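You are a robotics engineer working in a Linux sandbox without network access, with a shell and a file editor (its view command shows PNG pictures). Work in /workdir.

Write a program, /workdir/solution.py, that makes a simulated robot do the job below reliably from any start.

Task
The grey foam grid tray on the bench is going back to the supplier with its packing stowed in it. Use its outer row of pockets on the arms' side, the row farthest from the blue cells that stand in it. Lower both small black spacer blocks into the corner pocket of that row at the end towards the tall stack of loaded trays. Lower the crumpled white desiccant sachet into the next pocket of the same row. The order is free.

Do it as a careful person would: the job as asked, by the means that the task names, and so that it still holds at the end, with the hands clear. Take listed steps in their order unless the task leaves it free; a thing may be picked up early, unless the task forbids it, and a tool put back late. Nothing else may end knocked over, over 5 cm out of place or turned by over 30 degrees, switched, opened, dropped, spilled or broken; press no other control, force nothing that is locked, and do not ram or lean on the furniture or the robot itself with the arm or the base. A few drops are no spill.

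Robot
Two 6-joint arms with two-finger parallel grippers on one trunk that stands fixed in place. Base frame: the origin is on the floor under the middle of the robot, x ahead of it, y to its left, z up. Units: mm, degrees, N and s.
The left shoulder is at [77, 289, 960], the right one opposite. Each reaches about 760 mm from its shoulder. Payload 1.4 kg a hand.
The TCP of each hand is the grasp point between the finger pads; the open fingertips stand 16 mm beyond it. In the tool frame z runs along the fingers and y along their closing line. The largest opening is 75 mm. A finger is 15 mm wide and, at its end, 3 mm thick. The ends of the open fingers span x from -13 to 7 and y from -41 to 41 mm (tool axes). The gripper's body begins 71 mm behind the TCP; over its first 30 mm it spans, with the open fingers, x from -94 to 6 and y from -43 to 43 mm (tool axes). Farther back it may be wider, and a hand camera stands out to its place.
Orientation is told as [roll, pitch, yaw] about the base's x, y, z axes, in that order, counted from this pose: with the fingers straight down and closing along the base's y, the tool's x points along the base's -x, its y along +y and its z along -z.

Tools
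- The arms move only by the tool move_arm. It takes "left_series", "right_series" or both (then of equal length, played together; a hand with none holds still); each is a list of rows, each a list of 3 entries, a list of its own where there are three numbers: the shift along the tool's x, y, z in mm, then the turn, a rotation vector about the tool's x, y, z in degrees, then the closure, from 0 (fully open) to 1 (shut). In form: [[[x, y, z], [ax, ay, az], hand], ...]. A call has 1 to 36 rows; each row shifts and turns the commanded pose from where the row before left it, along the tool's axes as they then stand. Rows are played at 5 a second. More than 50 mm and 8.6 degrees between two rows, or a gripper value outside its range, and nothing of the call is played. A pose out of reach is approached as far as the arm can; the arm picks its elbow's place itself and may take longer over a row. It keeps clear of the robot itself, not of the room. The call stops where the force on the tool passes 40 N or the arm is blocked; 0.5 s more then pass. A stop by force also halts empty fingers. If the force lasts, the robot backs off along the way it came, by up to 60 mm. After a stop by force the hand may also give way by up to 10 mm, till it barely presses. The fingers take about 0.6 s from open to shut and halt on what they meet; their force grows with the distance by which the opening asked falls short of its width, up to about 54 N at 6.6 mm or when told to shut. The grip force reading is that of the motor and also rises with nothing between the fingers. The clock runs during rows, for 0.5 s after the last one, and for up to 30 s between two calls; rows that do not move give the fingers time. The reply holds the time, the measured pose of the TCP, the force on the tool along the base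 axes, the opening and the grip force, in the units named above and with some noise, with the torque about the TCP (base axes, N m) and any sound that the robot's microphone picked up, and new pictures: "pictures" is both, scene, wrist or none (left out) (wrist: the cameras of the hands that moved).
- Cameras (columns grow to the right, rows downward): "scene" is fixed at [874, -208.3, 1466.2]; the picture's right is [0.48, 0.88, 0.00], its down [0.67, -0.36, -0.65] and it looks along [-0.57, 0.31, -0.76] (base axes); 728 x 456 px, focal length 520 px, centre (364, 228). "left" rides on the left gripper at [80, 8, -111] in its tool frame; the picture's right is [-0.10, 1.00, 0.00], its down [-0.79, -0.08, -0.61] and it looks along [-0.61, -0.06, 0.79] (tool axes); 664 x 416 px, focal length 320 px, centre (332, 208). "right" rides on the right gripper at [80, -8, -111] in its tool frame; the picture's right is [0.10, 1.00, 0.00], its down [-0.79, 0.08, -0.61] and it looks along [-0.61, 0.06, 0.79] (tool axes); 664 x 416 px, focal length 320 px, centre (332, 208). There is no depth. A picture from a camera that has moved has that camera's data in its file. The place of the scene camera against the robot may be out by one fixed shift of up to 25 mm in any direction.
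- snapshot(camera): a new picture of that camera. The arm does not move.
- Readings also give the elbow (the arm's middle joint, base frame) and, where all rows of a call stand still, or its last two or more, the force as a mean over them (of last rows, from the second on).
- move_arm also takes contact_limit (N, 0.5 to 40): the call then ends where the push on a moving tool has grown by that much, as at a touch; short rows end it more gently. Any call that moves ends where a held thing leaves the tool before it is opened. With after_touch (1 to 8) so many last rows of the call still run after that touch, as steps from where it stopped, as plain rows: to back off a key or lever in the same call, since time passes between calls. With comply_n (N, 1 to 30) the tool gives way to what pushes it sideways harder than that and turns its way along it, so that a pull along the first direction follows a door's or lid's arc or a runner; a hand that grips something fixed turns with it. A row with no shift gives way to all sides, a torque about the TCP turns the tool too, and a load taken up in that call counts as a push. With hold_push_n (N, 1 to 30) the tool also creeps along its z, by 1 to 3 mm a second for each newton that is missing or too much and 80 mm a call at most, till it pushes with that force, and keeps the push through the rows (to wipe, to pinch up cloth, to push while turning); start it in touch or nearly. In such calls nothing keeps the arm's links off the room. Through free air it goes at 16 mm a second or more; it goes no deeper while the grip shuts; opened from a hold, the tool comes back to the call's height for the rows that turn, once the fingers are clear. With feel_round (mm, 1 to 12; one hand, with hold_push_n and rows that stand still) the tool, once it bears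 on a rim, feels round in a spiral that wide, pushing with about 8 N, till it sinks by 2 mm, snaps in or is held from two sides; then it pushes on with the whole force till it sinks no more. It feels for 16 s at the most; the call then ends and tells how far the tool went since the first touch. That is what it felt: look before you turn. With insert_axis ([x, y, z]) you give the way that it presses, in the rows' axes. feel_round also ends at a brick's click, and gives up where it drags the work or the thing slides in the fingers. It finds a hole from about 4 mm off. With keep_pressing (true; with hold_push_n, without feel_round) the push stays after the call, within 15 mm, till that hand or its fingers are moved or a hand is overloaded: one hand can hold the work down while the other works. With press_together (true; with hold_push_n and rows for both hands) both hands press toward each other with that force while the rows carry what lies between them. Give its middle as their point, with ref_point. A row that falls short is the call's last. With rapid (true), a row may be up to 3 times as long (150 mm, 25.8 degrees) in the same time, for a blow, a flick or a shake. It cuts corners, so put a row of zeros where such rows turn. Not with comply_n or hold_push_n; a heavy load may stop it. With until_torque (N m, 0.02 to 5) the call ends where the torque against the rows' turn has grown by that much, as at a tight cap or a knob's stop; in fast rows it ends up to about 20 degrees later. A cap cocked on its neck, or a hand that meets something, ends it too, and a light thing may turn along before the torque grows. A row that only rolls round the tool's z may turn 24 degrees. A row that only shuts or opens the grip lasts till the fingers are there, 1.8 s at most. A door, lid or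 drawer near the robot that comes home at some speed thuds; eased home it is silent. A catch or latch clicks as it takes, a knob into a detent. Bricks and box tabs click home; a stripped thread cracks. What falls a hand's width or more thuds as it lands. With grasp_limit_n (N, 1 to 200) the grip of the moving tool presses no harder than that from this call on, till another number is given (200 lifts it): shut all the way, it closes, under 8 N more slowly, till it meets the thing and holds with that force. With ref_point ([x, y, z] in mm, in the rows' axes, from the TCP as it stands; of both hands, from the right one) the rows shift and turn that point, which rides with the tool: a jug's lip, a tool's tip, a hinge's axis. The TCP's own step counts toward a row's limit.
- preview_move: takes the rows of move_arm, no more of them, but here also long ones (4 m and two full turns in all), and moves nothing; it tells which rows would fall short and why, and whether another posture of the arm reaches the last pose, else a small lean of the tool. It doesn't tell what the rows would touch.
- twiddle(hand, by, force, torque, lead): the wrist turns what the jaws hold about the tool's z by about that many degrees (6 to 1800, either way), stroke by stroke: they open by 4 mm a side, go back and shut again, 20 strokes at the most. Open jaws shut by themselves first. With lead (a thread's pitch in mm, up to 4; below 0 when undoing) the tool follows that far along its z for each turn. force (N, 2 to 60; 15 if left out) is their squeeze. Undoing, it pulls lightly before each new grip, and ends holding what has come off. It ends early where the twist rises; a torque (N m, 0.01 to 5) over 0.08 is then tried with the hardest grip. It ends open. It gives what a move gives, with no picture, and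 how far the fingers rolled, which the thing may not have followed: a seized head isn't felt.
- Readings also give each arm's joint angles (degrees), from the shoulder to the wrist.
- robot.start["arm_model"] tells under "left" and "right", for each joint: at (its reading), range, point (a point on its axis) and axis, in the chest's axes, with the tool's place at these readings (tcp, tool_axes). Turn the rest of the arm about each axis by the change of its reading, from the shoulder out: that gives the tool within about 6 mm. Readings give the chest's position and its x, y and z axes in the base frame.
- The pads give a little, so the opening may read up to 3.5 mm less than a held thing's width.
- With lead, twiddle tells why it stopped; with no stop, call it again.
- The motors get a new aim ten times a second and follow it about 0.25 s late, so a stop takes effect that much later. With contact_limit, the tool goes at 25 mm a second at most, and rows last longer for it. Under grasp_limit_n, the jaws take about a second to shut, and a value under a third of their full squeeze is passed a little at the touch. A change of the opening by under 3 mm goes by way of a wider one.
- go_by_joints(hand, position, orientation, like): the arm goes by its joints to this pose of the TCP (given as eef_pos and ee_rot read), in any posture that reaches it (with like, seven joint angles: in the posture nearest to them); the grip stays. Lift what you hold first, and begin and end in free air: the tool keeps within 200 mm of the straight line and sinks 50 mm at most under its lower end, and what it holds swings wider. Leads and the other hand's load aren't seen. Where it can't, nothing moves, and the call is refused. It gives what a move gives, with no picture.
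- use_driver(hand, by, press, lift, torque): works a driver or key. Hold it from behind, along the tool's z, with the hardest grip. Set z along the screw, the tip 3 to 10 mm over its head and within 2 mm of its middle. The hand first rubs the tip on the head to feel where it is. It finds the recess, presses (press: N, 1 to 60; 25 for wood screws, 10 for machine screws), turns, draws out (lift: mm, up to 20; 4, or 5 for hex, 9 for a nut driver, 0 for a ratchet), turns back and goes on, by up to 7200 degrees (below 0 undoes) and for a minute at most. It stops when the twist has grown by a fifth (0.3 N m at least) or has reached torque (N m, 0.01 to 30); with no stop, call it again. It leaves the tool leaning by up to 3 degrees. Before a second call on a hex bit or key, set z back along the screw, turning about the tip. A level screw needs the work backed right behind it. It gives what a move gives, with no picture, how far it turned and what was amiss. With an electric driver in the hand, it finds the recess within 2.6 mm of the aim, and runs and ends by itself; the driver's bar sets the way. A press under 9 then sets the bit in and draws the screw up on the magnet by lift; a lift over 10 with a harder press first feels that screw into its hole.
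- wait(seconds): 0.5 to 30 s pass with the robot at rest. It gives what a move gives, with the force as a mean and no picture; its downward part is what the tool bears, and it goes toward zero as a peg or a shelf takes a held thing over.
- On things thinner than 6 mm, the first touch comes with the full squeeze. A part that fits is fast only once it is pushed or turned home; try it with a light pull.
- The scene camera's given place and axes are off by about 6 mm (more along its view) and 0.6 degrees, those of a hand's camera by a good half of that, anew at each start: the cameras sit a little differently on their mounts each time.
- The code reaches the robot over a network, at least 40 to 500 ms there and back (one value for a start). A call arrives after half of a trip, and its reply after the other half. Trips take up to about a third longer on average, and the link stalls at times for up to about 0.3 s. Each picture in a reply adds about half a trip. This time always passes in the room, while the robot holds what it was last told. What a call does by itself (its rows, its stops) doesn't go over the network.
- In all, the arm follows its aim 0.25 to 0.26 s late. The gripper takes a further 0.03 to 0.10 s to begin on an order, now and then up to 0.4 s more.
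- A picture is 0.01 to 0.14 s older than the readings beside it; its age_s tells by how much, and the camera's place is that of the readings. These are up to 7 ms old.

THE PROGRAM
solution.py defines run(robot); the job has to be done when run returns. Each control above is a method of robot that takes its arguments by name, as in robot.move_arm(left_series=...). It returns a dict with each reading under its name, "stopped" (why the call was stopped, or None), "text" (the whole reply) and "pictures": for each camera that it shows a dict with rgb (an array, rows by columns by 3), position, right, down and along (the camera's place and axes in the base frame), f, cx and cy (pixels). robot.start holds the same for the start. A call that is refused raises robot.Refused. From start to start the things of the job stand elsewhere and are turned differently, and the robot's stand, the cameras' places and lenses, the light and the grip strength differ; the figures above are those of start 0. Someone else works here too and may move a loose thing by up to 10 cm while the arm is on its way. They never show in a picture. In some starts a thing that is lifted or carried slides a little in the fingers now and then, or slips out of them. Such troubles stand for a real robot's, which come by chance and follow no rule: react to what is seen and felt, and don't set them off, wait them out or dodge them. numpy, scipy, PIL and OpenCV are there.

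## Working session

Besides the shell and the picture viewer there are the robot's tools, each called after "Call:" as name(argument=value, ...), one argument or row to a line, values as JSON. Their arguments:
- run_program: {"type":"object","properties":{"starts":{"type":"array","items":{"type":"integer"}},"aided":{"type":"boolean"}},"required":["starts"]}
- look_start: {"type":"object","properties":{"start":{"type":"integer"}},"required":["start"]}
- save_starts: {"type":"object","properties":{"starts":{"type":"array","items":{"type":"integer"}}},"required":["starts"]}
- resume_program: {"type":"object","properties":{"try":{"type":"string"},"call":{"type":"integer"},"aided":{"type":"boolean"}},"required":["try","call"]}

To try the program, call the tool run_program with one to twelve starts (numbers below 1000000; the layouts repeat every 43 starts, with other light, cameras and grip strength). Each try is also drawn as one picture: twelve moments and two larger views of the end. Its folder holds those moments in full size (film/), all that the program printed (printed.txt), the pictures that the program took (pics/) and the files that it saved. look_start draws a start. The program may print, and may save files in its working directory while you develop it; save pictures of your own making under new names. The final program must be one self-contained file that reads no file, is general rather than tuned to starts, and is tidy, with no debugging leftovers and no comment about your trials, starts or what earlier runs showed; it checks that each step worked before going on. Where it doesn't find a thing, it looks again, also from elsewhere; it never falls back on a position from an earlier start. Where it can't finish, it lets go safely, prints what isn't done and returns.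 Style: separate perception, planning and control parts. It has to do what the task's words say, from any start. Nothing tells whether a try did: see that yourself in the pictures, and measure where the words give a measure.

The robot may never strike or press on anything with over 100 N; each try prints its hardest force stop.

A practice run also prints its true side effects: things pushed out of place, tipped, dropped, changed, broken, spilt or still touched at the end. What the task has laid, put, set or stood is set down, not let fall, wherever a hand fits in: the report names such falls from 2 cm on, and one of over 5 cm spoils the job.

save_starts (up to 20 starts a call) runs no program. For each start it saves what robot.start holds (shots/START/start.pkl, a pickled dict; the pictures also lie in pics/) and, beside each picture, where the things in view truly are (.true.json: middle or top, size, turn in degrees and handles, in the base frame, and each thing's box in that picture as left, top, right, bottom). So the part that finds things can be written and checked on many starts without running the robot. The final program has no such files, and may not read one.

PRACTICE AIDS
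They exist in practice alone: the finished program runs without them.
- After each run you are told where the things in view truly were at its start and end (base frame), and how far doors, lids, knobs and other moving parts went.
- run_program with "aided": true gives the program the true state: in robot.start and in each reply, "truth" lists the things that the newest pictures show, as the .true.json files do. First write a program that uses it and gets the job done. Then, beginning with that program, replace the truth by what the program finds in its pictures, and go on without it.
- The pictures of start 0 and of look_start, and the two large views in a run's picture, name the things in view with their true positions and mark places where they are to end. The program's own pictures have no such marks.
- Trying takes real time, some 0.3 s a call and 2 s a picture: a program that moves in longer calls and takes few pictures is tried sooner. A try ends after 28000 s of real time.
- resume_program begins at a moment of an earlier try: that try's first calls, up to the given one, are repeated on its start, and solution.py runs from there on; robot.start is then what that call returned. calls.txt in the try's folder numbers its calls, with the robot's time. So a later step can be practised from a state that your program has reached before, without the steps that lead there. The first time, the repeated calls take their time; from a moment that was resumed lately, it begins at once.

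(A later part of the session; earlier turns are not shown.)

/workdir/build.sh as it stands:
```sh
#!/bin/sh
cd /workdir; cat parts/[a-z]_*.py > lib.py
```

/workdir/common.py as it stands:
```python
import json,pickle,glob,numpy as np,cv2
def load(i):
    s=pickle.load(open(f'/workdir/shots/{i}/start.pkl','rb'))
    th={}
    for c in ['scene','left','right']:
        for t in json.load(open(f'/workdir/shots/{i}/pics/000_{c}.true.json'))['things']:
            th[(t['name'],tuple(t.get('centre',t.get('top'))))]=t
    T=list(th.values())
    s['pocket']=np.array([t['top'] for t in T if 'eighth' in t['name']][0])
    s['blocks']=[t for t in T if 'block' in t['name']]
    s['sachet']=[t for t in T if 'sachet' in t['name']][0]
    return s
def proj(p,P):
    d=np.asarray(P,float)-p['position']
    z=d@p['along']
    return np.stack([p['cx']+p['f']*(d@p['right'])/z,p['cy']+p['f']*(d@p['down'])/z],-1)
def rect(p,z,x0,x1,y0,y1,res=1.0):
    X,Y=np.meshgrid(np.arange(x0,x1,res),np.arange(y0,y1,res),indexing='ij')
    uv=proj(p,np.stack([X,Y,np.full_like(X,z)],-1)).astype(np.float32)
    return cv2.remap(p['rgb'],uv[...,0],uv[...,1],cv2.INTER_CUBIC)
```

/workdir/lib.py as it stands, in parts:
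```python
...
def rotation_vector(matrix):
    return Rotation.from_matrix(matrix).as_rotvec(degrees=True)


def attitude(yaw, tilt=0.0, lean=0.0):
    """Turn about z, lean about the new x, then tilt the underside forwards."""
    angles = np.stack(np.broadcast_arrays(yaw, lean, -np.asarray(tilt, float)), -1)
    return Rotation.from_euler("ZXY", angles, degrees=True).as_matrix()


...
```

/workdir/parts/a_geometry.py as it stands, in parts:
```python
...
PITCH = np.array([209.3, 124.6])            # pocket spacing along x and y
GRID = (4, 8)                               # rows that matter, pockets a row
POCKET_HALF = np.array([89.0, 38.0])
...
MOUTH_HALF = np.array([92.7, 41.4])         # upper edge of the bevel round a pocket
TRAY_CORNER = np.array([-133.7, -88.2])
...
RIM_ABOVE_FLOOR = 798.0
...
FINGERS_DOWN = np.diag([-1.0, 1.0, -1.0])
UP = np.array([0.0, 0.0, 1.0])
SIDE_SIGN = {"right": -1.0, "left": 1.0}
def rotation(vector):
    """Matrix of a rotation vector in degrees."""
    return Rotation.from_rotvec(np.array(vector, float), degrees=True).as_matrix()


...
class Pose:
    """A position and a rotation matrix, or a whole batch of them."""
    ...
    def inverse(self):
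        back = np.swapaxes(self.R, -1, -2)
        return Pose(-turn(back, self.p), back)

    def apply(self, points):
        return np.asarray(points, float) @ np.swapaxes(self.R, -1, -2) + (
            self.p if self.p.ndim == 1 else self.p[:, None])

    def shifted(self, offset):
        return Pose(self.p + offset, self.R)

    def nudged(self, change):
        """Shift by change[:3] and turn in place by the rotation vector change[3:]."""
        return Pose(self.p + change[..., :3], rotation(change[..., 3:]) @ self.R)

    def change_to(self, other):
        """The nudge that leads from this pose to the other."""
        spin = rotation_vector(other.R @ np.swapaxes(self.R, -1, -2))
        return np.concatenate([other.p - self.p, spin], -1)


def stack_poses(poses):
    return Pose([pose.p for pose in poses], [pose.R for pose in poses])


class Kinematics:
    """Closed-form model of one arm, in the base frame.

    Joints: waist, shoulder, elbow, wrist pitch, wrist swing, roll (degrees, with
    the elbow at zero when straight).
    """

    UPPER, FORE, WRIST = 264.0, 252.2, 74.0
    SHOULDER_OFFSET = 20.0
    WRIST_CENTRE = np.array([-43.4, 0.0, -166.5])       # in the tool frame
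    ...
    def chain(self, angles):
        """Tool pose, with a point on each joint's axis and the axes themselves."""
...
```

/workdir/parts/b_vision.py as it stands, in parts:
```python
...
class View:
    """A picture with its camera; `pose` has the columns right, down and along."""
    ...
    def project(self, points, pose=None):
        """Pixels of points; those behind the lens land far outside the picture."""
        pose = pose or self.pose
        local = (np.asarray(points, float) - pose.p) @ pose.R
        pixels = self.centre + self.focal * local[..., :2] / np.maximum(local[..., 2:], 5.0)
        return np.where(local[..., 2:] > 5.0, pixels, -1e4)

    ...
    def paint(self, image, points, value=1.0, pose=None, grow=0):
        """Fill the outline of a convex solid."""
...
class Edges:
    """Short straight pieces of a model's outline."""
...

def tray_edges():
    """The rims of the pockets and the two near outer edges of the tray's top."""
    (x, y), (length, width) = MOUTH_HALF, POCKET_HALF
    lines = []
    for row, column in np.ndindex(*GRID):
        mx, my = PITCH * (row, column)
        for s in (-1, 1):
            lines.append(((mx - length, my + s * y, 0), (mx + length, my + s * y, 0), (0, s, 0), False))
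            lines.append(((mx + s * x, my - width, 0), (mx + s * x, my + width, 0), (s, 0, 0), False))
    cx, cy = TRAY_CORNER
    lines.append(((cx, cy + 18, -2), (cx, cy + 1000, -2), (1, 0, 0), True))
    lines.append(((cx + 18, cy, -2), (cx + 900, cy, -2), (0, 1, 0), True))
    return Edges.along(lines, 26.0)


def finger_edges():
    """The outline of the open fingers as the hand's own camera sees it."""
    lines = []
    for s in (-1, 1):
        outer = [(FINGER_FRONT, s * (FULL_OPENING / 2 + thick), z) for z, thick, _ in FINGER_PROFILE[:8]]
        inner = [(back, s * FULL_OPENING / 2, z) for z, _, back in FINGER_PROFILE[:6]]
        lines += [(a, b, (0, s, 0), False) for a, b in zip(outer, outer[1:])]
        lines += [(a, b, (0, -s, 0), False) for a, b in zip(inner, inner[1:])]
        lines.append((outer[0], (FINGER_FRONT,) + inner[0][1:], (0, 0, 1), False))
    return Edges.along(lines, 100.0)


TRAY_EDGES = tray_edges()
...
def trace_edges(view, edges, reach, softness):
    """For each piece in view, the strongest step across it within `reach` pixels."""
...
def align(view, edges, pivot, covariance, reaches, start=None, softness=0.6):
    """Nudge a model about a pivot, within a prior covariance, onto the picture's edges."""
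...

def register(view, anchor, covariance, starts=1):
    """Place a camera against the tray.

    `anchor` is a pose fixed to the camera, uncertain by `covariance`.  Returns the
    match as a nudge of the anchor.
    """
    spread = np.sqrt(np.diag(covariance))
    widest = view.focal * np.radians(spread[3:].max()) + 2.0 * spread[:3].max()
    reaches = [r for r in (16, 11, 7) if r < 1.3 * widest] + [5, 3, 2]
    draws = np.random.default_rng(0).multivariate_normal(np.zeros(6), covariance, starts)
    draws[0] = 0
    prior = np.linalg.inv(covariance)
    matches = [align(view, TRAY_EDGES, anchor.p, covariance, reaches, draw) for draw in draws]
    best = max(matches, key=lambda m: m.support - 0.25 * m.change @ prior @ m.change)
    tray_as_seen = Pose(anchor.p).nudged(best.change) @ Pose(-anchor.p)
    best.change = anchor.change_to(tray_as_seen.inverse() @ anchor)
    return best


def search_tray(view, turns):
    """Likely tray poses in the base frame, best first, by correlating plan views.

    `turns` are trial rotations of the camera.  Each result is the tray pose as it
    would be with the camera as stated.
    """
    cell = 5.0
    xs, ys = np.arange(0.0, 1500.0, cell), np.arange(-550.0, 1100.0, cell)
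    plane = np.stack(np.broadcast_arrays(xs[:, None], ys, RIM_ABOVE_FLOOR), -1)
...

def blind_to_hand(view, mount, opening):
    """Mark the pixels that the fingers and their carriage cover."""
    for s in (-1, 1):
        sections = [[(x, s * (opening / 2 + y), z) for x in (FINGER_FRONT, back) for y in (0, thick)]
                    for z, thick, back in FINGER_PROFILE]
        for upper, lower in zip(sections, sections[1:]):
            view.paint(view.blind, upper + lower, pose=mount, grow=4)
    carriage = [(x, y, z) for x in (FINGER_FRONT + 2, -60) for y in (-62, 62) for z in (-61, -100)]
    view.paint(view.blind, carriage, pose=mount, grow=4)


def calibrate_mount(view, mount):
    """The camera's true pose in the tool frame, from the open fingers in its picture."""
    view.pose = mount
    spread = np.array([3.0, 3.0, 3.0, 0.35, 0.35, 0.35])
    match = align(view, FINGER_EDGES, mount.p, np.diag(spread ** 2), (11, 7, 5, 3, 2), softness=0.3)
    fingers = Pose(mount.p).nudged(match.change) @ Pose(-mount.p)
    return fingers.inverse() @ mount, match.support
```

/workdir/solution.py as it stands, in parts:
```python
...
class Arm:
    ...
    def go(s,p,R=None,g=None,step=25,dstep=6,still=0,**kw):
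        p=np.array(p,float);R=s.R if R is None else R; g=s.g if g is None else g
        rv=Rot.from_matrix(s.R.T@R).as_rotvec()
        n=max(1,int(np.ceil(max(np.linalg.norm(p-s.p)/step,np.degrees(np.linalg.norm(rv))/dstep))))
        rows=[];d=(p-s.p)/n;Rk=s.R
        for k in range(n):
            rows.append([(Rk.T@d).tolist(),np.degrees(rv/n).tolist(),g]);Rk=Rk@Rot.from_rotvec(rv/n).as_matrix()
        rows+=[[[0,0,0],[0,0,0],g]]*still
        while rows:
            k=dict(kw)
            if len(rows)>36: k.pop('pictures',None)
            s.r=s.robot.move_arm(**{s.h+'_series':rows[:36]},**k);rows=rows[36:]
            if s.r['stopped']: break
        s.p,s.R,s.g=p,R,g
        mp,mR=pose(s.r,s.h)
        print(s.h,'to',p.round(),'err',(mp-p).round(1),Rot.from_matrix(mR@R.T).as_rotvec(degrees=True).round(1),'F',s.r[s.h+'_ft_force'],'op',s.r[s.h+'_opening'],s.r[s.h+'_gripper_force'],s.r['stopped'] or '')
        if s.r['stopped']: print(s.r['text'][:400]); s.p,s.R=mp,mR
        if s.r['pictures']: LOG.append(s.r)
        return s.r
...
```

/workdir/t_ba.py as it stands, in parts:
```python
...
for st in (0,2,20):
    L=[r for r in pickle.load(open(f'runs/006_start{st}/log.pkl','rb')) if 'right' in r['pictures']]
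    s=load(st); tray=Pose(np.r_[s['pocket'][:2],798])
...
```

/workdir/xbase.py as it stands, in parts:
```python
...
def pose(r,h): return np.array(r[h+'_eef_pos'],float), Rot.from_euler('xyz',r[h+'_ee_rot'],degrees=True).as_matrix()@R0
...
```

```bash
cd /workdir; python - <<'EOF'
a=open('parts/a_geometry.py').read()
a=a.replace('''def stack_poses(poses):
    return Pose([pose.p for pose in poses], [pose.R for pose in poses])
''','''def stack_poses(poses):
    return Pose([pose.p for pose in poses], [pose.R for pose in poses])


def tool_reading(reply, side):
    """The tool's pose in the base frame as the motors tell it."""
    angles = Rotation.from_euler("xyz", reply[side + "_ee_rot"], degrees=True)
    return Pose(reply[side + "_eef_pos"], angles.as_matrix() @ FINGERS_DOWN)


def box_corners(half):
    return np.array([(x, y, z) for x in (-1, 1) for y in (-1, 1) for z in (-1, 1)]) * half
''')
open('parts/a_geometry.py','w').write(a)
b=open('parts/b_vision.py').read()
old=b[b.index('def tray_edges():'):b.index('def finger_edges():')]
new='''def mouth_lines(row, column):
    (x, y), (length, width), (mx, my) = MOUTH_HALF, POCKET_HALF, PITCH * (row, column)
    sides = [((mx - length, my + s * y, 0), (mx + length, my + s * y, 0), (0, s, 0), False) for s in (-1, 1)]
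    ends = [((mx + s * x, my - width, 0), (mx + s * x, my + width, 0), (s, 0, 0), False) for s in (-1, 1)]
    return sides + ends


def tray_edges():
    """The mouths of the pockets and the two near outer edges of the tray's top."""
    lines = [line for cell in np.ndindex(*GRID) for line in mouth_lines(*cell)]
    cx, cy = TRAY_CORNER
    lines.append(((cx, cy + 18, -2), (cx, cy + 1000, -2), (1, 0, 0), True))
    lines.append(((cx + 18, cy, -2), (cx + 900, cy, -2), (0, 1, 0), True))
    return Edges.along(lines, 26.0)


'''
b=b.replace(old,new)
old=b[b.index('def register(view'):b.index('def search_tray')]
new='''def register(view, anchor, covariance, seeds):
    """Place a camera against the tray.

    `anchor` is a pose fixed to the camera, uncertain by `covariance`; `seeds` are
    nudges of it to start from.  Returns the best match as a nudge of the anchor.
    """
    def opposite(change):
        """Moving the anchor one way looks like moving the tray the other way."""
        return np.concatenate([-rotation(-change[3:]) @ change[:3], -change[3:]])

    spread = np.sqrt(np.diag(covariance))
    widest = view.focal * np.radians(spread[3:].max()) + 2.0 * spread[:3].max()
    reaches = [r for r in (11, 7) if r < 1.3 * widest] + [5, 3, 2]
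    prior = np.linalg.inv(covariance)
    matches = [align(view, TRAY_EDGES, anchor.p, covariance, reaches, opposite(seed)) for seed in seeds]
    best = max(matches, key=lambda m: m.support - 0.25 * m.change @ prior @ m.change)
    best.change = opposite(best.change)
    return best


'''
b=b.replace(old,new)
i=b.index('def blind_to_hand')
tail=b[i:]; b=b[:i]
b+='''def lock_on_grid(view, turns):
    """Set a camera's pose against the pocket grid, up to whole pockets; true if that worked."""
    covariance = np.diag(np.array([8.0, 8.0, 15.0, 2.0, 2.0, 2.0]) ** 2)
    results = []
    for tray in search_tray(view, turns)[:5]:
        view.pose = tray.inverse() @ view.stated
        along = view.pose.R[:, 2]
        focus = Pose(view.pose.p - along * view.pose.p[2] / min(along[2], -0.3))
        match = register(view, focus, covariance, [np.zeros(6)])
        results.append((match, focus.nudged(match.change) @ focus.inverse() @ view.pose))
    match, view.pose = max(results, key=lambda result: result[0].support * result[0].share)
    return match.support > 30 and match.share > 0.4


def corner_evidence(view):
    """For a camera locked on the grid: how well each pocket passes as the corner one."""
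    rows, columns = range(-2, 4), range(-4, 8)
    seen = np.zeros((len(rows), len(columns)))
    for i, j in np.ndindex(*seen.shape):
        edges = Edges.along(mouth_lines(rows[i], columns[j]), 26.0)
        index, found, normal, weight, grain = trace_edges(view, edges, 3, 0.6)
        miss = ((found - view.project(edges.middle[index])) * normal).sum(1)
        seen[i, j] = (weight * np.exp(-0.5 * (miss / grain) ** 2) - 0.35).sum()
    beyond = seen[::-1, ::-1].cumsum(0).cumsum(1)[::-1, ::-1]
    offsets = [(*(PITCH * (row, column)), 0.0) for row in rows for column in columns]
    return np.array(offsets), beyond.ravel() - beyond.max()


def find_tray(views, anchors):
    """The tray's pose in the base frame by a vote of cameras, or None if it stays in doubt.

    Each view is locked on the grid and its anchor is the point near which its stated
    pose is best.  The views' poses end up in the tray frame.
    """
    ballots = []
    for view, anchor in zip(views, anchors):
        offsets, evidence = corner_evidence(view)
        placed = (view.pose @ view.stated.inverse()).apply(anchor)
        ballots.append((anchor - placed + offsets, offsets, evidence))
    if not ballots:
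        return None
    origins = np.vstack([origin for origin, _, _ in ballots])
    votes = np.zeros(len(origins))
    for origin, _, evidence in ballots:
        gaps = np.linalg.norm(origins[:, None, :2] - origin[:, :2], axis=-1)
        votes += np.where(gaps.min(1) < 50, np.maximum(evidence[gaps.argmin(1)], -25), -25)
    best = origins[votes.argmax()]
    rivals = np.linalg.norm(origins[:, :2] - best[:2], axis=1) > 70
    if votes.max() - votes[rivals].max() < 4:
        return None
    agreed = []
    for view, (origin, offsets, _) in zip(views, ballots):
        nearest = np.linalg.norm(origin - best, axis=1).argmin()
        view.pose = view.pose.shifted(-offsets[nearest])
        agreed += [origin[nearest, :2]] * bool(np.linalg.norm((origin[nearest] - best)[:2]) < 50)
    return Pose([*np.mean(agreed, 0), RIM_ABOVE_FLOOR])


'''+tail
b=b.replace('''def calibrate_mount''','''def blind_to_arms(view, reply, frame):
    """Mark the pixels that the arms cover in a fixed camera; `frame` is the base's pose."""
    for side in SIDE_SIGN:
        kinematics, tool = Kinematics(side), tool_reading(reply, side)
        joints = kinematics.chain(kinematics.joints(tool)[0])[1]
        for start, end in zip(joints, joints[1:]):
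            view.paint(view.blind, frame.apply(np.vstack([box_corners(48.0) + start, box_corners(48.0) + end])))
        view.paint(view.blind, (frame @ tool).apply(box_corners([70, 80, 100]) + [-40, 0, -70]))
        view.paint(view.blind, (frame @ tool).apply(box_corners([60, 30, 30]) + [50, 0, -111]))


def calibrate_mount''')
open('parts/b_vision.py','w').write(b)
open('parts/c_locator.py','w').write('''

class Locator:
    """Where the hands truly are in the tray frame: a Kalman filter over the readings' errors.

    The state holds the error of the tray's pose and, for each arm, an offset and a
    slope for each joint and a local rest that fades as the hand moves on.
    """

    TRAY_SPREAD = [12.0, 12.0, 4.0, 1.5]
    JOINT_SPREAD = [0.8, 2.0, 2.5, 3.0, 2.2, 2.5] + [1.2] * 6
    LOCAL_SPREAD = np.array([2.0, 2.0, 2.0, 0.3, 0.3, 0.3])
    LOCAL_RANGE = 300.0
    MIDDLE = np.array([0.0, 35.0, 60.0, 60.0, 0.0, 0.0])

    def __init__(self, tray, readings):
        self.tray = tray
        self.kinematics = {side: Kinematics(side) for side in SIDE_SIGN}
        self.slots = {"right": slice(4, 22), "left": slice(22, 40)}
        self.last_fix = dict(readings)
        self.state = np.zeros(40)
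        self.covariance = np.diag(np.square(self.TRAY_SPREAD + 2 * (self.JOINT_SPREAD + list(self.LOCAL_SPREAD))))
        for side, read in readings.items():             # the fingertips are only some mm off
            effect = self._effect(side, read)[:3]
            effect[:, :4] = 0
            spread = effect @ self.covariance
            self.covariance -= spread.T @ np.linalg.solve(spread @ effect.T + 49.0 * np.eye(3), spread)

    def _effect(self, side, read):
        """How the state shows as a nudge of the tool."""
        angles = self.kinematics[side].joints(read)[0]
        _, points, axes = self.kinematics[side].chain(angles)
        jacobian = np.hstack([np.radians(np.cross(axes, read.p - points)), axes]).T
        effect = np.zeros((6, 40))
        effect[:3, :3] = np.eye(3)
        effect[:, 3] = [*np.radians(np.cross(UP, read.p - self.tray.p)), *UP]
        effect[:, self.slots[side]] = np.hstack([jacobian, jacobian * np.radians(angles - self.MIDDLE), np.eye(6)])
        return effect

    def _carried(self, side, read):
        """The state and its covariance as they hold at this reading."""
        travel = np.linalg.norm(self.last_fix[side].change_to(read) * [1, 1, 1, 3, 3, 3])
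        kept = np.exp(-(travel + 10.0) / self.LOCAL_RANGE)
        local = slice(self.slots[side].stop - 6, self.slots[side].stop)
        scale, noise = np.ones(40), np.zeros(40)
        scale[local], noise[local] = kept, (1 - kept ** 2) * self.LOCAL_SPREAD ** 2
        return scale * self.state, np.outer(scale, scale) * self.covariance + np.diag(noise)

    def locate(self, side, read):
        """The true pose that goes with a reading."""
        error = self._effect(side, read) @ self._carried(side, read)[0]
        return (self.tray.inverse() @ read).nudged(error)

    def aim(self, side, true):
        """The reading that goes with a true pose."""
        read = self.tray @ true
        for _ in range(4):
            read = read.nudged(self.locate(side, read).change_to(true))
        return read

    def fix(self, side, read, view, mount, guess=None):
        """Learn from a hand camera's picture and set its pose; true if the tray was matched."""
        state, covariance = self._carried(side, read)
        effect = self._effect(side, read)
        expected = effect @ covariance @ effect.T
        tool = self.locate(side, read)
        view.pose = tool @ mount
        seeds = np.random.default_rng(0).multivariate_normal(np.zeros(6), expected, 5)
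        seeds[0] = 0
        if guess is not None:
            seeds[1] = tool.change_to(guess @ mount.inverse())
        match = register(view, tool, expected, seeds)
        if match.support < 10 or match.share < 0.4 or match.change @ np.linalg.solve(expected, match.change) > 45:
            return False
        gain = np.linalg.solve(expected, effect @ covariance).T
        self.state = state + gain @ match.change
        self.covariance = covariance - gain @ (expected - match.covariance) @ gain.T
        self.last_fix[side] = read
        view.pose = self.locate(side, read) @ mount
        return True
''')
EOF
./build.sh; cat > t_reg.py <<'EOF'
from lib import *
from common import load
import time,pickle
np.set_printoptions(suppress=True,linewidth=200,precision=1)
T=time.time()
for i in range(46):
    s=load(i); V=[];A=[];N=[];M={}
    for cn in ('scene','left','right'):
        v=View(s['pictures'][cn])
        if cn=='scene':
            turns=[[0,0,z] for z in (-4,-2,0,2,4)]; blind_to_arms(v,s,Pose()); a=v.stated.p+v.stated.R[:,2]*(798-v.stated.p[2])/v.stated.R[2,2]
        else:
            t=tool_reading(s,cn); M[cn],_=calibrate_mount(v,t.inverse()@v.stated); blind_to_hand(v,M[cn],75); a=t.p
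            turns=[[a,b,c] for a in (-4.5,-1.5,1.5,4.5) for b in (-3,0,3) for c in (-4.5,-1.5,1.5,4.5)]
        if lock_on_grid(v,turns): V.append(v);A.append(a);N.append(cn)
    ev=[np.sort(corner_evidence(v)[1])[-2] for v in V]
    tray=find_tray(V,A)
    if tray is None: print(i,N,np.array(ev),'DOUBT'); continue
    rd={h:tool_reading(s,h) for h in SIDE_SIGN}
    L=Locator(tray,rd); o=''
    for v,n in zip(V,N):
        if n!='scene':
            ok=L.fix(n,rd[n],v,M[n],v.pose); o+=f" {n} {ok} {rd[n].change_to(Pose(np.r_[s['pocket'][:2],798])@L.locate(n,rd[n]))}"
    print(i,len(N),np.array(ev),tray.p[:2]-s['pocket'][:2],o,flush=True)
print(time.time()-T)
EOF
python t_reg.py
```

```text
0 3 [-9.7 -1.1 -3.5] [7.3 4. ]  left True [-3.2 -3.9 -2.7 -0.3 -3.1 -1.6] right True [  0.3 -11.2  -2.4  -3.9   1.9   2.5]
1 3 [-8.4  0.  -2.7] [0.9 3. ]  left True [-1.3 -6.5 -1.8 -3.  -0.8 -0.7] right True [-2.7 -7.8 -0.8 -2.   1.7  2. ]
2 3 [-8.5 -0.  -3.7] [1.3 1.3]  left True [-3.5 -4.7 -3.2 -2.2 -2.1  2.3] right True [-3.6  2.7 -2.9  0.6 -1.4  1.8]
3 3 [-4.5 -0.9 -1.2] [ 8.8 -2.4]  left True [-5.6  0.4 -2.4 -1.7  0.3  3.2] right True [-5.4  5.  -2.2  1.5  1.1  3.4]
4 3 [-4.8 -5.9 -5.4] [-1.5  2.8]  left True [-2.7 -0.  -2.9  1.6 -1.5  1.3] right True [-5.1 -1.4 -0.5  0.1  0.1 -2.2]
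5 3 [-6.8  0.  -0.2] [11.4  0.3]  left True [-9.9 -3.9  0.6 -1.8 -2.   3. ] right True [-3.1 -1.9 -1.9 -0.4 -1.8 -0.9]
6 3 [-2.8 -2.8  0. ] [-6.8  4.6]  left True [-3.3  1.2 -1.9 -0.4 -0.6  2.1] right True [ 1.3 -2.7 -4.   0.6 -5.4 -5.6]
7 3 [-6.8 -1.7 -5.4] [-1.2  2.6]  left True [-6.7 -5.1  6.1 -0.9 -1.7  0.5] right True [-4.9 -1.4 -0.7  0.6  1.3 -3.6]
8 3 [-13.6  -2.3  -4.2] [ 2.9 -0.7]  left True [-4.9  5.4  1.   0.9  2.9  1.3] right True [-6.4  3.  -2.1  0.5 -1.9  0.9]
9 2 [-8.4 -1.3] [-4.3  2.1]  left True [-3.9 -5.  -3.1  0.  -4.1  0.3]
10 3 [-9.2 -1.   0. ] [ 3.8 -3.1]  left True [-2.9 -2.9 -3.3 -2.1 -1.8  0.4] right True [-0.8 -3.6 -3.5 -0.4 -3.  -0. ]
11 3 [-8.4  0.  -0.6] [-3.7 -2.8]  left True [-0.7  0.3  0.3  0.7  2.7  2.3] right True [-3.9  2.4 -2.6  1.1 -1.1 -1.7]
12 3 [-10.1  -3.1  -5.1] [-4.7  0.9]  left True [-2.5  2.6 -3.1  1.2 -0.  -0.4] right True [-5.2  1.1 -0.5  0.3 -0.1  0.3]
13 2 [-5.4  0. ] [ 1.7 -2.2]  left True [-1.7  0.7 -3.1  1.2 -1.3 -0.8]
14 2 [-9.1 -3.1] [-3.4  7. ]  left True [-3.   1.5 -3.7  0.1 -1.  -0.4]
15 2 [-6.9 -3.5] [ 4.3 -1.4]  left True [-4.2 -0.1 -0.8 -0.5 -1.7 -0.6]
16 2 [-16.2  -1. ] [ 2.7 -1.4]  left True [-3.   0.8 -0.5 -0.2 -0.4 -5. ]
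17 3 [-11.1  -3.5  -3.4] [ 1.  -2.2]  left True [-8.2  5.1 -3.1 -1.7  2.8  2. ] right True [-7.3  7.4 -0.6  1.5 -2.5  3.4]
18 2 [-8.4 -2. ] [-0.6 -5.1]  left True [-3.1 -0.2  0.1  0.8 -1.7 -1.3]
19 2 [-3.3 -4.2] [-2.1  6.7]  left True [-4.9 -4.6  0.  -0.9 -2.1 -1.5]
20 3 [-10.   -0.4  -2.5] [-0.6  7.1]  left True [ -7.  -11.8   4.1  -0.1  -4.8  -3.8] right True [-0.8 -6.  -2.6 -2.4  1.5 -0.2]
21 3 [-6.1 -4.1 -4.9] [-1.9  5. ]  left True [-5.2 -4.2 -1.8 -2.3 -3.2  0.8] right True [ 1.4 -5.4 -8.  -2.7  1.5 -0.6]
22 2 [-8.6 -2.1] [ 8.8 -0.8]  left True [-4.5 -7.5  3.3  0.8 -3.1  2.2]
23 3 [-8.2 -0.7  0. ] [5.4 2.6]  left True [-4.1  9.6 -7.7  2.1  2.7 -0.4] right True [-4.2 -2.8 -6.6 -0.6 -1.6  2.9]
24 3 [-10.9  -4.2  -4.7] [4.2 2.1]  left True [-4.  -3.4 -3.2 -0.3 -2.4 -2.7] right True [-2.3 -7.7 -3.  -2.1  2.  -1.8]
25 3 [-7.4 -5.2 -3.8] [ 5.3 -0.4]  left True [-3.5 -1.8  0.9  0.5 -3.6  1.5] right True [-5.3  0.3 -3.  -0.4 -0.8 -2.3]
26 3 [-6.9  0.  -3.7] [1.  6.6]  left True [-4.7 -9.1 -1.2 -0.8  0.3  1.9] right True [-3.9 -1.8  2.8 -0.7 -1.1 -1.8]
27 3 [-12.2  -0.3   0. ] [12.6  9.8]  left True [-2.6 -1.  -4.  -0.7 -0.5  2. ] right True [-5.   2.3 -0.7  1.2  0.2  2.4]
28 3 [-6.6 -1.9 -3.1] [1.3 2.4]  left True [-4.2 -6.8 -2.5 -1.9 -3.8  2.2] right True [-3.4 -6.5 -2.  -1.8  1.6 -1.3]
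29 3 [-7.2 -3.8 -3.8] [-0.1  4.4]  left True [-1.7  2.4 -2.3  1.7 -1.   0.5] right True [-2.2 -0.9 -2.2 -1.  -2.1  3.2]
30 3 [-8.8 -1.2 -1.2] [2.  1.8]  left True [-2.4  5.1  3.4  1.8 -1.8 -7.5] right True [-0.9 -9.2 -1.8 -3.8  1.8  0.3]
31 2 [-5.9 -2.4] [ 2.5 -6.4]  left True [-4.   0.   3.5 -0.3  0.6  1.1]
32 3 [-8.7 -2.  -3.3] [ 5.7 -5.3]  left True [-1.1  6.1 -3.7  2.8  0.7 -0.3] right True [-4.1  1.4  3.5  1.5 -2.  -1.8]
33 3 [-0.9 -0.  -2.1] [9.7 4.9]  left True [-3.   5.8 -3.8  0.1  1.7  1.6] right True [-2.  -3.6  3.4 -1.  -1.3  0.5]
34 3 [-7.6 -1.6 -1. ] [ 1.6 -8.3]  left True [-1.3 -3.9 -0.3  1.2 -0.6  1.2] right True [-1.5  1.1 -1.7  3.  -1.9 -0.1]
35 3 [-8.9 -0.  -3.8] [-2.2 -4.4]  left True [-1.9  1.7 -4.8  1.   1.2 -2.1] right True [-1.6 -2.2 -0.7 -1.2 -0.2  4.4]
36 2 [-6.6 -5.1] [ 7.3 -1.6]  left True [-4.7 -6.6 -0.5 -1.3 -3.8 -0.9]
37 3 [-15.1  -5.2   0. ] [ 1.7 -7.1]  left True [-4.6  1.1 -3.  -2.9  1.4  0. ] right True [-1.7  2.6 -2.9 -0.3 -1.7  2.8]
38 2 [-9.3 -1.8] [10.4 -1.6]  left True [-7.3  4.6 -4.7 -0.2  1.3 -2.8]
39 3 [-10.1  -3.5  -1. ] [7.5 2.8]  left True [-4.2 -2.7  4.  -1.3 -2.7 -1.4] right True [-5.  -0.9 -1.7 -0.2 -0.3 -0.1]
40 2 [-5.4 -2.8] [14.6 -7.9]  left True [-2.   2.6 -3.9  0.2  2.3  1.6]
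41 2 [-6.8 -3. ] [ 5.7 -0.3]  left True [-2.9  3.5 -2.3  1.2  1.1  1.3]
42 3 [-6.4 -3.7  0. ] [13.7 -1. ]  left True [-5.1  0.1 -2.3 -1.7  0.3 -0.7] right True [-4.   2.9 -1.6  0.5 -0.2  0.6]
43 3 [-9.6 -2.4 -4.5] [3.8 8.8]  left True [-4.8 -4.8 -2.  -0.7 -3.2 -1.8] right True [ -1.2 -10.2  -1.8  -3.9   2.4   2.2]
44 3 [-14.2   0.   -2.7] [-0.9  2.4]  left True [-5.5 -6.7 -1.7 -2.3 -0.5 -0.2] right True [-2.4 -4.8 -2.7 -2.   1.8  1.1]
45 3 [-10.3  -1.6  -4.6] [3.7 2.5]  left True [-4.7 -7.5 -1.7 -1.5 -2.5  2.7] right True [-4.2  2.5 -1.5  0.9 -1.4  2.3]
62.73170304298401
```

```bash
cd /workdir; cat > xarm.py <<'EOF'

import pickle
np.set_printoptions(suppress=True,linewidth=200,precision=1)
def truth(r,name): return [t for t in r['truth'] if name in t['name']]
def tool_at(p,yaw=0,tilt=0,lean=0): return Pose(p,attitude(yaw,tilt,lean)@FINGERS_DOWN)
LOG=[]
class XArm:
    def __init__(s,robot,side):
        s.robot,s.side,s.reply,s.closure=robot,side,robot.start,0.
        s.command=s.read; s.kin=Kinematics(side)
        v=View(robot.start['pictures'][side]); s.stated=s.read.inverse()@v.stated
        s.mount,_=calibrate_mount(v,s.stated)
    @property
    def read(s): return tool_reading(s.reply,s.side)
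    @property
    def true(s): return s.loc.locate(s.side,s.read)
    def play(s,poses,closure=None,rest=0,**kw):
        s.closure=s.closure if closure is None else closure
        poses=list(poses); poses+=[poses[-1] if poses else s.command]*rest
        for k in range(0,len(poses),36):
            rows=[]
            for p in poses[k:k+36]:
                d=s.command.inverse()@p; s.command=p
                rows.append([d.p.tolist(),rotation_vector(d.R).tolist(),s.closure])
            s.reply=s.robot.move_arm(**{s.side+'_series':rows},**kw)
            if s.reply['stopped'] or any('out of reach' in key for key in s.reply):
                print('   STOP',s.reply['stopped'],[k for k in s.reply if 'reach' in k],s.read.change_to(s.command)); s.command=s.read; return False
        return True
    def line(s,goal,step=25,**kw):
        c=s.command.change_to(goal); n=max(1,int(np.ceil(max(np.linalg.norm(c[:3])/step,np.linalg.norm(c[3:])/6))))
        return s.play([s.command.nudged(c*(k+1)/n) for k in range(n)],**kw)
    def joint(s,goal,**kw):
        a,b=s.kin.joints(s.command)[0],s.kin.joints(goal)[0]
        c=s.command.change_to(goal); n=int(np.ceil(max(np.linalg.norm(c[:3])/22,np.linalg.norm(c[3:])/5,abs(a-b).max()/5,1)))
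        return s.play([s.kin.chain(a+(b-a)*(k+1)/n)[0] for k in range(n-1)]+[goal],**kw)
    def show(s,tag,goal=None):
        print(s.side,tag,'true',s.true.p if hasattr(s,'loc') else '','lag',s.command.change_to(s.read),'miss' if goal else '',goal.change_to(s.true) if goal else '','F',s.reply[s.side+'_ft_force'],'op',s.reply[s.side+'_opening'],s.reply[s.side+'_gripper_force'])
    def look(s):
        pic=s.robot.snapshot(camera=s.side)['pictures'][s.side]
        v=View(pic); blind_to_hand(v,s.mount,s.reply[s.side+'_opening'])
        read=v.stated@s.stated.inverse(); before=s.loc.locate(s.side,read)
        ok=s.loc.fix(s.side,read,v,s.mount); print('   fix',ok,before.change_to(s.loc.locate(s.side,read)))
        LOG.append(dict(side=s.side,pic=pic,pose=(v.pose.p,v.pose.R),mount=(s.mount.p,s.mount.R),opening=s.reply[s.side+'_opening']))
        return v
    def settle(s,goal,n=3,step=15,**kw):
        for k in range(n):
            aim=s.loc.aim(s.side,goal)
            s.line(aim if k==0 else s.command.nudged(s.read.change_to(aim)),step=step,**kw); s.show('settle%d'%k,goal)
            if np.linalg.norm(goal.p-s.true.p)<1.5: break
def setup(robot):
    A={h:XArm(robot,h) for h in SIDE_SIGN}; s=robot.start;V=[];An=[];N=[]
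    for cn in ('scene','left','right'):
        v=View(s['pictures'][cn])
        if cn=='scene':
            turns=[[0,0,z] for z in (-4,-2,0,2,4)]; blind_to_arms(v,s,Pose()); a=v.stated.p+v.stated.R[:,2]*(798-v.stated.p[2])/v.stated.R[2,2]
        else:
            blind_to_hand(v,A[cn].mount,75); a=A[cn].read.p
            turns=[[a,b,c] for a in (-4.5,-1.5,1.5,4.5) for b in (-3,0,3) for c in (-4.5,-1.5,1.5,4.5)]
        if lock_on_grid(v,turns): V.append(v);An.append(a);N.append(cn)
    tray=find_tray(V,An); L=Locator(tray,{h:A[h].read for h in A})
    for v,n in zip(V,N):
        if n!='scene': L.fix(n,A[n].read,v,A[n].mount,v.pose)
    for a in A.values(): a.loc=L
    return A['right'],A['left'],L
EOF
cat > x2.py <<'EOF'
def run(robot):
    R,Lf,L=setup(robot)
    Lf.joint(tool_at([300,330,1030],0,10)); R.joint(tool_at([330,-150,1000],0,10)); R.look()
    g=tool_at([-20,0,90],0,25); R.joint(L.aim('right',g)); R.show('hover',g)
    for k in range(2): R.play([],rest=3); R.show('still',g)
    R.look()
    g=tool_at([-20,0,50],0,25); R.line(L.aim('right',g),closure=1); R.show('down',g)
    for k in range(2): R.play([],rest=3); R.show('still',g)
    for k in range(5): R.line(R.command.shifted([0,0,-3])); R.show('-3z',g)
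    for k in range(7): R.line(R.command.shifted([0,0,3])); R.show('+3z',g)
    for k in range(3): R.line(R.command.shifted([0,2,0])); R.show('+2y',g)
    for k in range(4): R.line(R.command.shifted([0,-2,0])); R.show('-2y',g)
    R.settle(g,4)
    for lim in (4,8):
        g=tool_at([-20,0,90],0,25);R.line(L.aim('right',g))
        g=tool_at([-20,0,30],0,25);R.line(L.aim('right',g),step=5,contact_limit=lim); R.show('free %d'%lim,g)
    R.look()
    g=tool_at([-20,0,-20],0,25);R.settle(g,3)
    R.look()
    g=tool_at([-20,0,-62],0,25);R.line(L.aim('right',g),step=4,contact_limit=10); R.show('floor',g); print(R.reply['text'][:300], R.true.apply([[6,0,16],[-6,0,16]]))
    R.play([],rest=3); R.show('still',g)
    R.look()
    g=tool_at([-20,0,90],0,25);R.line(L.aim('right',g)); R.show('up',g)
    R.joint(tool_at([300,-220,1030],0,10),closure=0)
    g=tool_at([120,-66,130],0,52); Lf.joint(L.aim('left',g)); Lf.show('hover',g); Lf.look(); Lf.settle(g)
    for z in (72,62,52,42):
        g=tool_at([159,-66,z],0,52); Lf.settle(g); Lf.look()
        Lf.play([],closure=1,rest=8,grasp_limit_n=4); Lf.show('shut z=%d'%z,g); Lf.look()
        Lf.play([],closure=0,rest=4)
    Lf.play([],closure=1,rest=8,grasp_limit_n=15); Lf.show('shut15',g)
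    g=tool_at([150,-66,100],0,52); Lf.line(L.aim('left',g),step=8); Lf.show('lift',g); Lf.look()
    robot.snapshot(camera='scene')
    g=tool_at([0,124.6,100],0,52); Lf.line(L.aim('left',g),step=20); Lf.look(); Lf.settle(g)
    g=tool_at([0,124.6,12],0,52); Lf.settle(g,step=8); Lf.look()
    Lf.play([],closure=0,rest=4);Lf.look()
    g=tool_at([-30,124.6,130],0,40); Lf.line(L.aim('left',g),step=15); Lf.look()
    robot.snapshot(camera='scene')
    pickle.dump(LOG,open('log.pkl','wb'))
EOF
./build.sh; cat lib.py xarm.py x2.py > solution.py
```

```text
(no output)
```

Call:
run_program(
  starts=[18],
  aided=true,
)

```text
start 18: the program ran to its end; ended at 153 s after 98 calls; force stops 1, the hardest at 40 N; side effects: none; picture: runs/007_start18/film.png
truly, at the start (base frame, mm): spacer block middle [423.0, -82.0, 713.0], turned -164.0 degrees; front row eighth pocket top [483.0, 123.0, 744.0], turned -90.0 degrees; spacer block middle [499.0, -84.0, 713.0], turned -8.0 degrees; desiccant sachet middle [642.0, 56.0, 827.0], turned -90.0 degrees; front row seventh pocket top [483.0, 247.0, 744.0], turned -90.0 degrees
truly, at the end (base frame, mm): front row eighth pocket top [483.0, 122.0, 744.0], turned -90.0 degrees; spacer block middle [499.0, -84.0, 713.0], turned -8.0 degrees; desiccant sachet middle [642.0, 56.0, 827.0], turned -90.0 degrees; front row seventh pocket top [483.0, 247.0, 744.0], turned -90.0 degrees
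]
   STOP None ['left hand out of reach, approached as far as the arm can'] [ 160.6 -184.1 -133.3   -6.6  -22.6   -0.3]
left settle0 true [  4.6 121.2 182.7] lag [0. 0. 0. 0. 0. 0.] miss [-154.4  187.2  140.7    6.9   21.8    0.4] F [-0.8, 0.4, -0.1] op 74.8 0.0
   STOP None ['left hand out of reach, approached as far as the arm can'] [ 160.6 -184.1 -133.3   -6.6  -22.6   -0.3]
left settle1 true [  4.6 121.2 182.7] lag [0. 0. 0. 0. 0. 0.] miss [-154.4  187.2  140.7    6.9   21.8    0.4] F [-1.4, 0.8, 0.4] op 74.8 0.0
   STOP None ['left hand out of reach, approached as far as the arm can'] [ 160.6 -184.1 -133.3   -6.6  -22.6   -0.3]
left settle2 true [  4.6 121.2 182.7] lag [0. 0. 0. 0. 0. 0.] miss [-154.4  187.2  140.7    6.9   21.8    0.4] F [-1.0, 1.0, 0.1] op 74.8 0.0
   fix True [ 0.  0. -0.  0. -0. -0.]
left shut z=42 true [  4.5 121.  182.6] lag [-0.1 -0.2 -0.1  0.   0.   0. ] miss [-154.5  187.   140.6    6.9   21.8    0.4] F [0.6, -0.7, 1.3] op 0.0 14.2
   fix True [-0.   0.1 -0.   0.   0.   0. ]
left shut15 true [  4.5 121.  182.4] lag [-0.1 -0.3 -0.2  0.   0.   0. ] miss [-154.5  187.   140.4    6.9   21.8    0.5] F [-0.4, 0.8, -0.2] op 0.0 0.1
   STOP None ['left hand out of reach, approached as far as the arm can'] [ 135.2 -160.7  -65.5   -5.8  -20.1   -0.2]
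left lift true [ 19.7  97.6 171.8] lag [0. 0. 0. 0. 0. 0.] miss [-130.3  163.6   71.8    6.    19.5    0.3] F [-4.2, 2.2, -2.5] op 0.0 0.2
   fix True [ 0.3  1.2  0.1  0.  -0.   0.1]
   fix True [-2.4 -1.5 -4.8  0.1  0.8 -0.2]
left settle0 true [  2.  122.4  93. ] lag [ 2.  -2.1 -6.8  0.4  0.4  0.3] miss [ 2.  -2.2 -7.   0.4  0.4  0.3] F [1.5, -0.2, -0.7] op 0.0 0.1
left settle1 true [  3.4 124.1 103.8] lag [ 5.4 -2.6 -3.1 -0.  -0.6  0.4] miss [ 3.4 -0.5  3.8 -0.4 -1.   0. ] F [4.4, -0.9, -0.6] op 0.0 0.1
left settle2 true [  1.2 123.8 101.8] lag [ 6.6 -3.3 -1.2 -0.  -0.8  0.2] miss [ 1.2 -0.8  1.8 -0.  -0.2 -0.2] F [3.5, 0.2, -0.4] op 0.0 0.0
left settle0 true [  6.2 122.2  14.6] lag [ 6.2 -2.4  2.7 -0.1 -0.7 -0. ] miss [ 6.2 -2.4  2.6 -0.1 -0.7 -0. ] F [-0.6, 0.7, 3.3] op 0.0 0.0
left settle1 true [  1.5 123.8  10.7] lag [ 7.7 -3.1  1.5 -0.2 -0.8  0.1] miss [ 1.5 -0.8 -1.3 -0.  -0.1  0.1] F [2.0, -0.5, 0.5] op 0.0 0.0
left settle2 true [ -2.2 125.1   8.1] lag [ 5.5 -2.7 -2.4 -0.2 -0.4  0.2] miss [-2.2  0.5 -3.9  0.   0.4  0.1] F [3.9, -0.1, -2.3] op 0.0 0.0
   fix True [ 0.9  0.3  2.4 -0.  -0.2  0. ]
   fix True [-0.1 -0.   0.1 -0.  -0.  -0. ]
   fix True [ 0.5  0.8 -2.1  0.1 -0.   0.1]
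```

```bash
cd /workdir; head -62 runs/007_start18/printed.txt | cut -c1-260
```

```text
   fix False [0. 0. 0. 0. 0. 0.]
   STOP None ['right hand out of reach, approached as far as the arm can'] [20.1 37.5 -4.6 -0.2 -0.8 -0. ]
right hover true [-40.  -37.6  94.6] lag [0. 0. 0. 0. 0. 0.] miss [-20.  -37.6   4.6   0.2   0.8   0. ] F [-1.8, -3.8, 0.8] op 75.2 0.0
right still true [-39.2 -36.5  97.6] lag [ 0.8  1.1  3.   0.4 -0.3  0.1] miss [-19.2 -36.5   7.6   0.5   0.5   0.1] F [-2.0, -2.1, 0.6] op 75.2 0.1
right still true [-39.2 -36.4  97.6] lag [ 0.8  1.2  3.   0.4 -0.3  0.1] miss [-19.2 -36.4   7.6   0.5   0.5   0.1] F [-2.1, -2.2, 0.9] op 75.2 0.1
   fix False [0. 0. 0. 0. 0. 0.]
   STOP None ['right hand out of reach, approached as far as the arm can'] [ 21.2  36.7 -30.3   0.9  -1.5  -0.1]
right down true [-41.1 -36.8  80.3] lag [0. 0. 0. 0. 0. 0.] miss [-21.1 -36.8  30.3  -0.9   1.5   0.1] F [2.1, 0.6, -1.0] op 0.0 39.9
right still true [-41.7 -37.7  78.8] lag [-0.6 -0.9 -1.5 -0.2  0.2  0. ] miss [-21.7 -37.7  28.8  -1.1   1.7   0.2] F [3.8, 2.9, -1.4] op 0.0 39.1
right still true [-41.7 -37.7  78.9] lag [-0.6 -0.9 -1.4 -0.2  0.2  0. ] miss [-21.7 -37.7  28.9  -1.1   1.7   0.2] F [1.8, 2.6, -0.5] op 0.0 39.4
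right -3z true [-41.7 -37.7  75.8] lag [-0.6 -0.9 -1.5 -0.4  0.3 -0.1] miss [-21.7 -37.7  25.8  -1.3   1.8   0.1] F [2.4, 2.6, -1.1] op 0.0 39.1
right -3z true [-41.7 -37.6  73.7] lag [-0.6 -0.8 -0.6 -0.3  0.2 -0. ] miss [-21.7 -37.6  23.7  -1.2   1.7   0.1] F [2.2, 2.1, -1.4] op 0.0 39.3
right -3z true [-42.2 -37.5  69.2] lag [-1.1 -0.7 -2.1 -0.3  0.2 -0. ] miss [-22.2 -37.5  19.2  -1.2   1.7   0.1] F [1.1, 0.5, -0.7] op 0.0 39.1
right -3z true [-41.2 -37.4  68.3] lag [-0.1 -0.6  0.  -0.  -0.  -0.1] miss [-21.2 -37.4  18.3  -0.9   1.5   0. ] F [7.7, 8.2, 0.7] op 0.0 39.3
right -3z true [-41.3 -37.3  65.2] lag [-0.2 -0.5 -0.1  0.  -0.1 -0.1] miss [-21.3 -37.3  15.2  -0.9   1.4   0. ] F [4.1, 5.7, 0.1] op 0.0 38.8
right +3z true [-41.6 -37.7  65.3] lag [-0.5 -0.9 -3.  -0.1  0.1 -0. ] miss [-21.6 -37.7  15.3  -1.    1.6   0.1] F [1.7, 1.8, -1.4] op 0.0 39.3
right +3z true [-41.5 -37.5  70.5] lag [-0.4 -0.7 -0.8 -0.  -0.  -0.1] miss [-21.5 -37.5  20.5  -0.9   1.5   0. ] F [-1.6, -1.7, -2.0] op 0.0 39.4
right +3z true [-40.  -35.6  78.7] lag [ 1.1  1.2  4.4  0.6 -0.6 -0.1] miss [-20.  -35.6  28.7  -0.4   0.9   0.1] F [0.4, -0.1, -1.0] op 0.0 39.4
right +3z true [-40.7 -36.9  82.2] lag [ 0.4 -0.1  4.9  0.5 -0.4  0. ] miss [-20.7 -36.9  32.2  -0.5   1.1   0.1] F [-2.4, -2.1, -0.2] op 0.0 39.2
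right +3z true [-40.5 -35.9  88.6] lag [ 0.6  0.9  8.3  0.8 -0.8 -0. ] miss [-20.5 -35.9  38.6  -0.1   0.7   0.1] F [1.1, 1.0, 0.2] op 0.0 39.4
right +3z true [-39.6 -36.4  94.1] lag [ 1.5  0.4 10.8  1.1 -1.  -0.1] miss [-19.6 -36.4  44.1   0.2   0.5   0. ] F [-1.6, -2.3, -0.4] op 0.0 38.5
right +3z true [-37.9 -34.3 100.9] lag [ 3.2  2.5 14.6  1.9 -1.8 -0. ] miss [-17.9 -34.3  50.9   1.   -0.3   0.1] F [-2.3, -1.7, 1.1] op 0.0 39.0
   STOP None ['right hand out of reach, approached as far as the arm can'] [ -1.4   1.2 -14.8  -1.5   1.4   0. ]
right +2y true [-39.7 -36.  101.1] lag [0. 0. 0. 0. 0. 0.] miss [-19.7 -36.   51.1   0.5   0.1   0.1] F [-1.6, -1.0, 1.1] op 0.0 39.8
right +2y true [-39.3 -34.7  94.7] lag [ 0.4 -0.7 -6.4 -0.2  0.2  0.1] miss [-19.3 -34.7  44.7   0.4   0.3   0.2] F [-1.0, -2.3, 1.1] op 0.0 39.1
right +2y true [-39.5 -33.7  98.8] lag [ 0.2 -1.7 -2.3  0.2 -0.1  0.1] miss [-19.5 -33.7  48.8   0.7  -0.    0.2] F [-0.2, 0.0, 2.0] op 0.0 38.9
right -2y true [-40.1 -34.9  98.6] lag [-0.4 -0.9 -2.5 -0.1  0.1  0.1] miss [-20.1 -34.9  48.6   0.5   0.2   0.2] F [-0.4, -0.5, 1.3] op 0.0 39.2
right -2y true [-39.7 -35.6  98.6] lag [ 0.   0.4 -2.5 -0.1  0.1  0.1] miss [-19.7 -35.6  48.6   0.5   0.2   0.2] F [-0.7, -0.6, 0.5] op 0.0 39.0
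right -2y true [-41.5 -38.2  92.9] lag [-1.8 -0.2 -8.2 -0.9  0.9 -0. ] miss [-21.5 -38.2  42.9  -0.4   1.    0.1] F [-0.7, -0.1, -0.8] op 0.0 39.5
right -2y true [-40.9 -39.4  92.4] lag [-1.2  0.6 -8.7 -1.   1.  -0.1] miss [-20.9 -39.4  42.4  -0.5   1.1   0. ] F [0.1, -0.4, -0.6] op 0.0 39.6
   STOP None ['right hand out of reach, approached as far as the arm can'] [ 21.3  36.1 -43.2   0.1  -0.7  -0.2]
right settle0 true [-41.2 -36.2  93.2] lag [0. 0. 0. 0. 0. 0.] miss [-21.2 -36.2  43.2  -0.1   0.7   0.2] F [-0.4, -0.7, 1.2] op 0.0 39.0
   STOP None ['right hand out of reach, approached as far as the arm can'] [ 20.5  35.7 -38.1   0.3  -0.9  -0.1]
right settle1 true [-40.4 -35.8  88.1] lag [0. 0. 0. 0. 0. 0.] miss [-20.4 -35.8  38.1  -0.3   0.9   0.1] F [-1.2, -1.1, 1.5] op 0.0 39.3
   STOP None ['right hand out of reach, approached as far as the arm can'] [ 19.   34.1 -31.7   0.4  -0.7  -0.2]
right settle2 true [-38.9 -34.2  81.7] lag [0. 0. 0. 0. 0. 0.] miss [-18.9 -34.2  31.7  -0.4   0.7   0.2] F [-1.1, -1.6, 2.4] op 0.0 39.2
   STOP None ['right hand out of reach, approached as far as the arm can'] [ 18.5  32.6 -29.8   0.2  -0.6  -0.2]
right settle3 true [-38.4 -32.7  79.8] lag [0. 0. 0. 0. 0. 0.] miss [-18.4 -32.7  29.8  -0.2   0.6   0.2] F [-0.9, -0.3, 1.9] op 0.0 39.1
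   STOP None ['right hand out of reach, approached as far as the arm can'] [17.6 32.   9.7  0.  -0.4 -0.1]
   STOP None ['right hand out of reach, approached as far as the arm can'] [ 16.4  29.9 -37.2   0.4  -0.7  -0.2]
right free 4 true [-36.3 -30.   67.2] lag [0. 0. 0. 0. 0. 0.] miss [-16.3 -30.   37.2  -0.4   0.7   0.2] F [0.8, 0.6, -1.6] op 0.0 39.1
   STOP None ['right hand out of reach, approached as far as the arm can'] [17.1 30.7 27.1  0.6 -1.  -0.2]
   STOP None ['right hand out of reach, approached as far as the arm can'] [ 13.7  26.4 -39.7  -0.5   0.1  -0.2]
right free 8 true [-33.6 -26.5  69.7] lag [0. 0. 0. 0. 0. 0.] miss [-13.6 -26.5  39.7   0.5  -0.1   0.2] F [0.4, -0.2, 0.0] op 0.0 39.1
   fix False [0. 0. 0. 0. 0. 0.]
   STOP None ['right hand out of reach, approached as far as the arm can'] [ 11.4  20.1 -49.3   0.1  -0.5  -0.3]
right settle0 true [-31.4 -20.1  29.3] lag [0. 0. 0. 0. 0. 0.] miss [-11.4 -20.1  49.3  -0.1   0.5   0.3] F [2.5, 2.6, -2.3] op 0.0 39.4
   STOP None ['right hand out of reach, approached as far as the arm can'] [  8.6  13.6 -42.4  -0.6   0.5  -0.4]
right settle1 true [-28.6 -13.6  22.4] lag [0. 0. 0. 0. 0. 0.] miss [ -8.6 -13.6  42.4   0.6  -0.5   0.4] F [-3.0, -3.4, 1.4] op 0.0 39.6
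   STOP None ['right hand out of reach, approached as far as the arm can'] [  7.1  12.2 -24.4  -0.5   0.3  -0.1]
right settle2 true [-27.1 -12.2   4.4] lag [0. 0. 0. 0. 0. 0.] miss [ -7.1 -12.2  24.4   0.5  -0.3   0.1] F [3.1, 4.1, -3.0] op 0.0 38.9
   fix False [0. 0. 0. 0. 0. 0.]
   STOP None ['right hand out of reach, approached as far as the arm can'] [  3.4   4.8 -44.8  -1.4   1.1  -0.1]
right floor true [-23.4  -4.8 -17.2] lag [0. 0. 0. 0. 0. 0.] miss [-3.4 -4.8 44.8  1.4 -1.1  0.1] F [-1.6, -2.4, 0.7] op 0.0 38.8
time: 58.1
left_eef_pos: [299.8, 329.3, 1027.1]
left_ee_rot: [0.2, -9.6, 0.1]
left_ft_force: [1.4, -0.1, 0.2]
left_moment: [0.03, 0.04, 0.04]
left_opening: 75.2
left_gripper_force: 0.0
left_joint angles: [-6.4, -5.0, 0.0, 97.7, 77.8, 89.1, -6.2]
```

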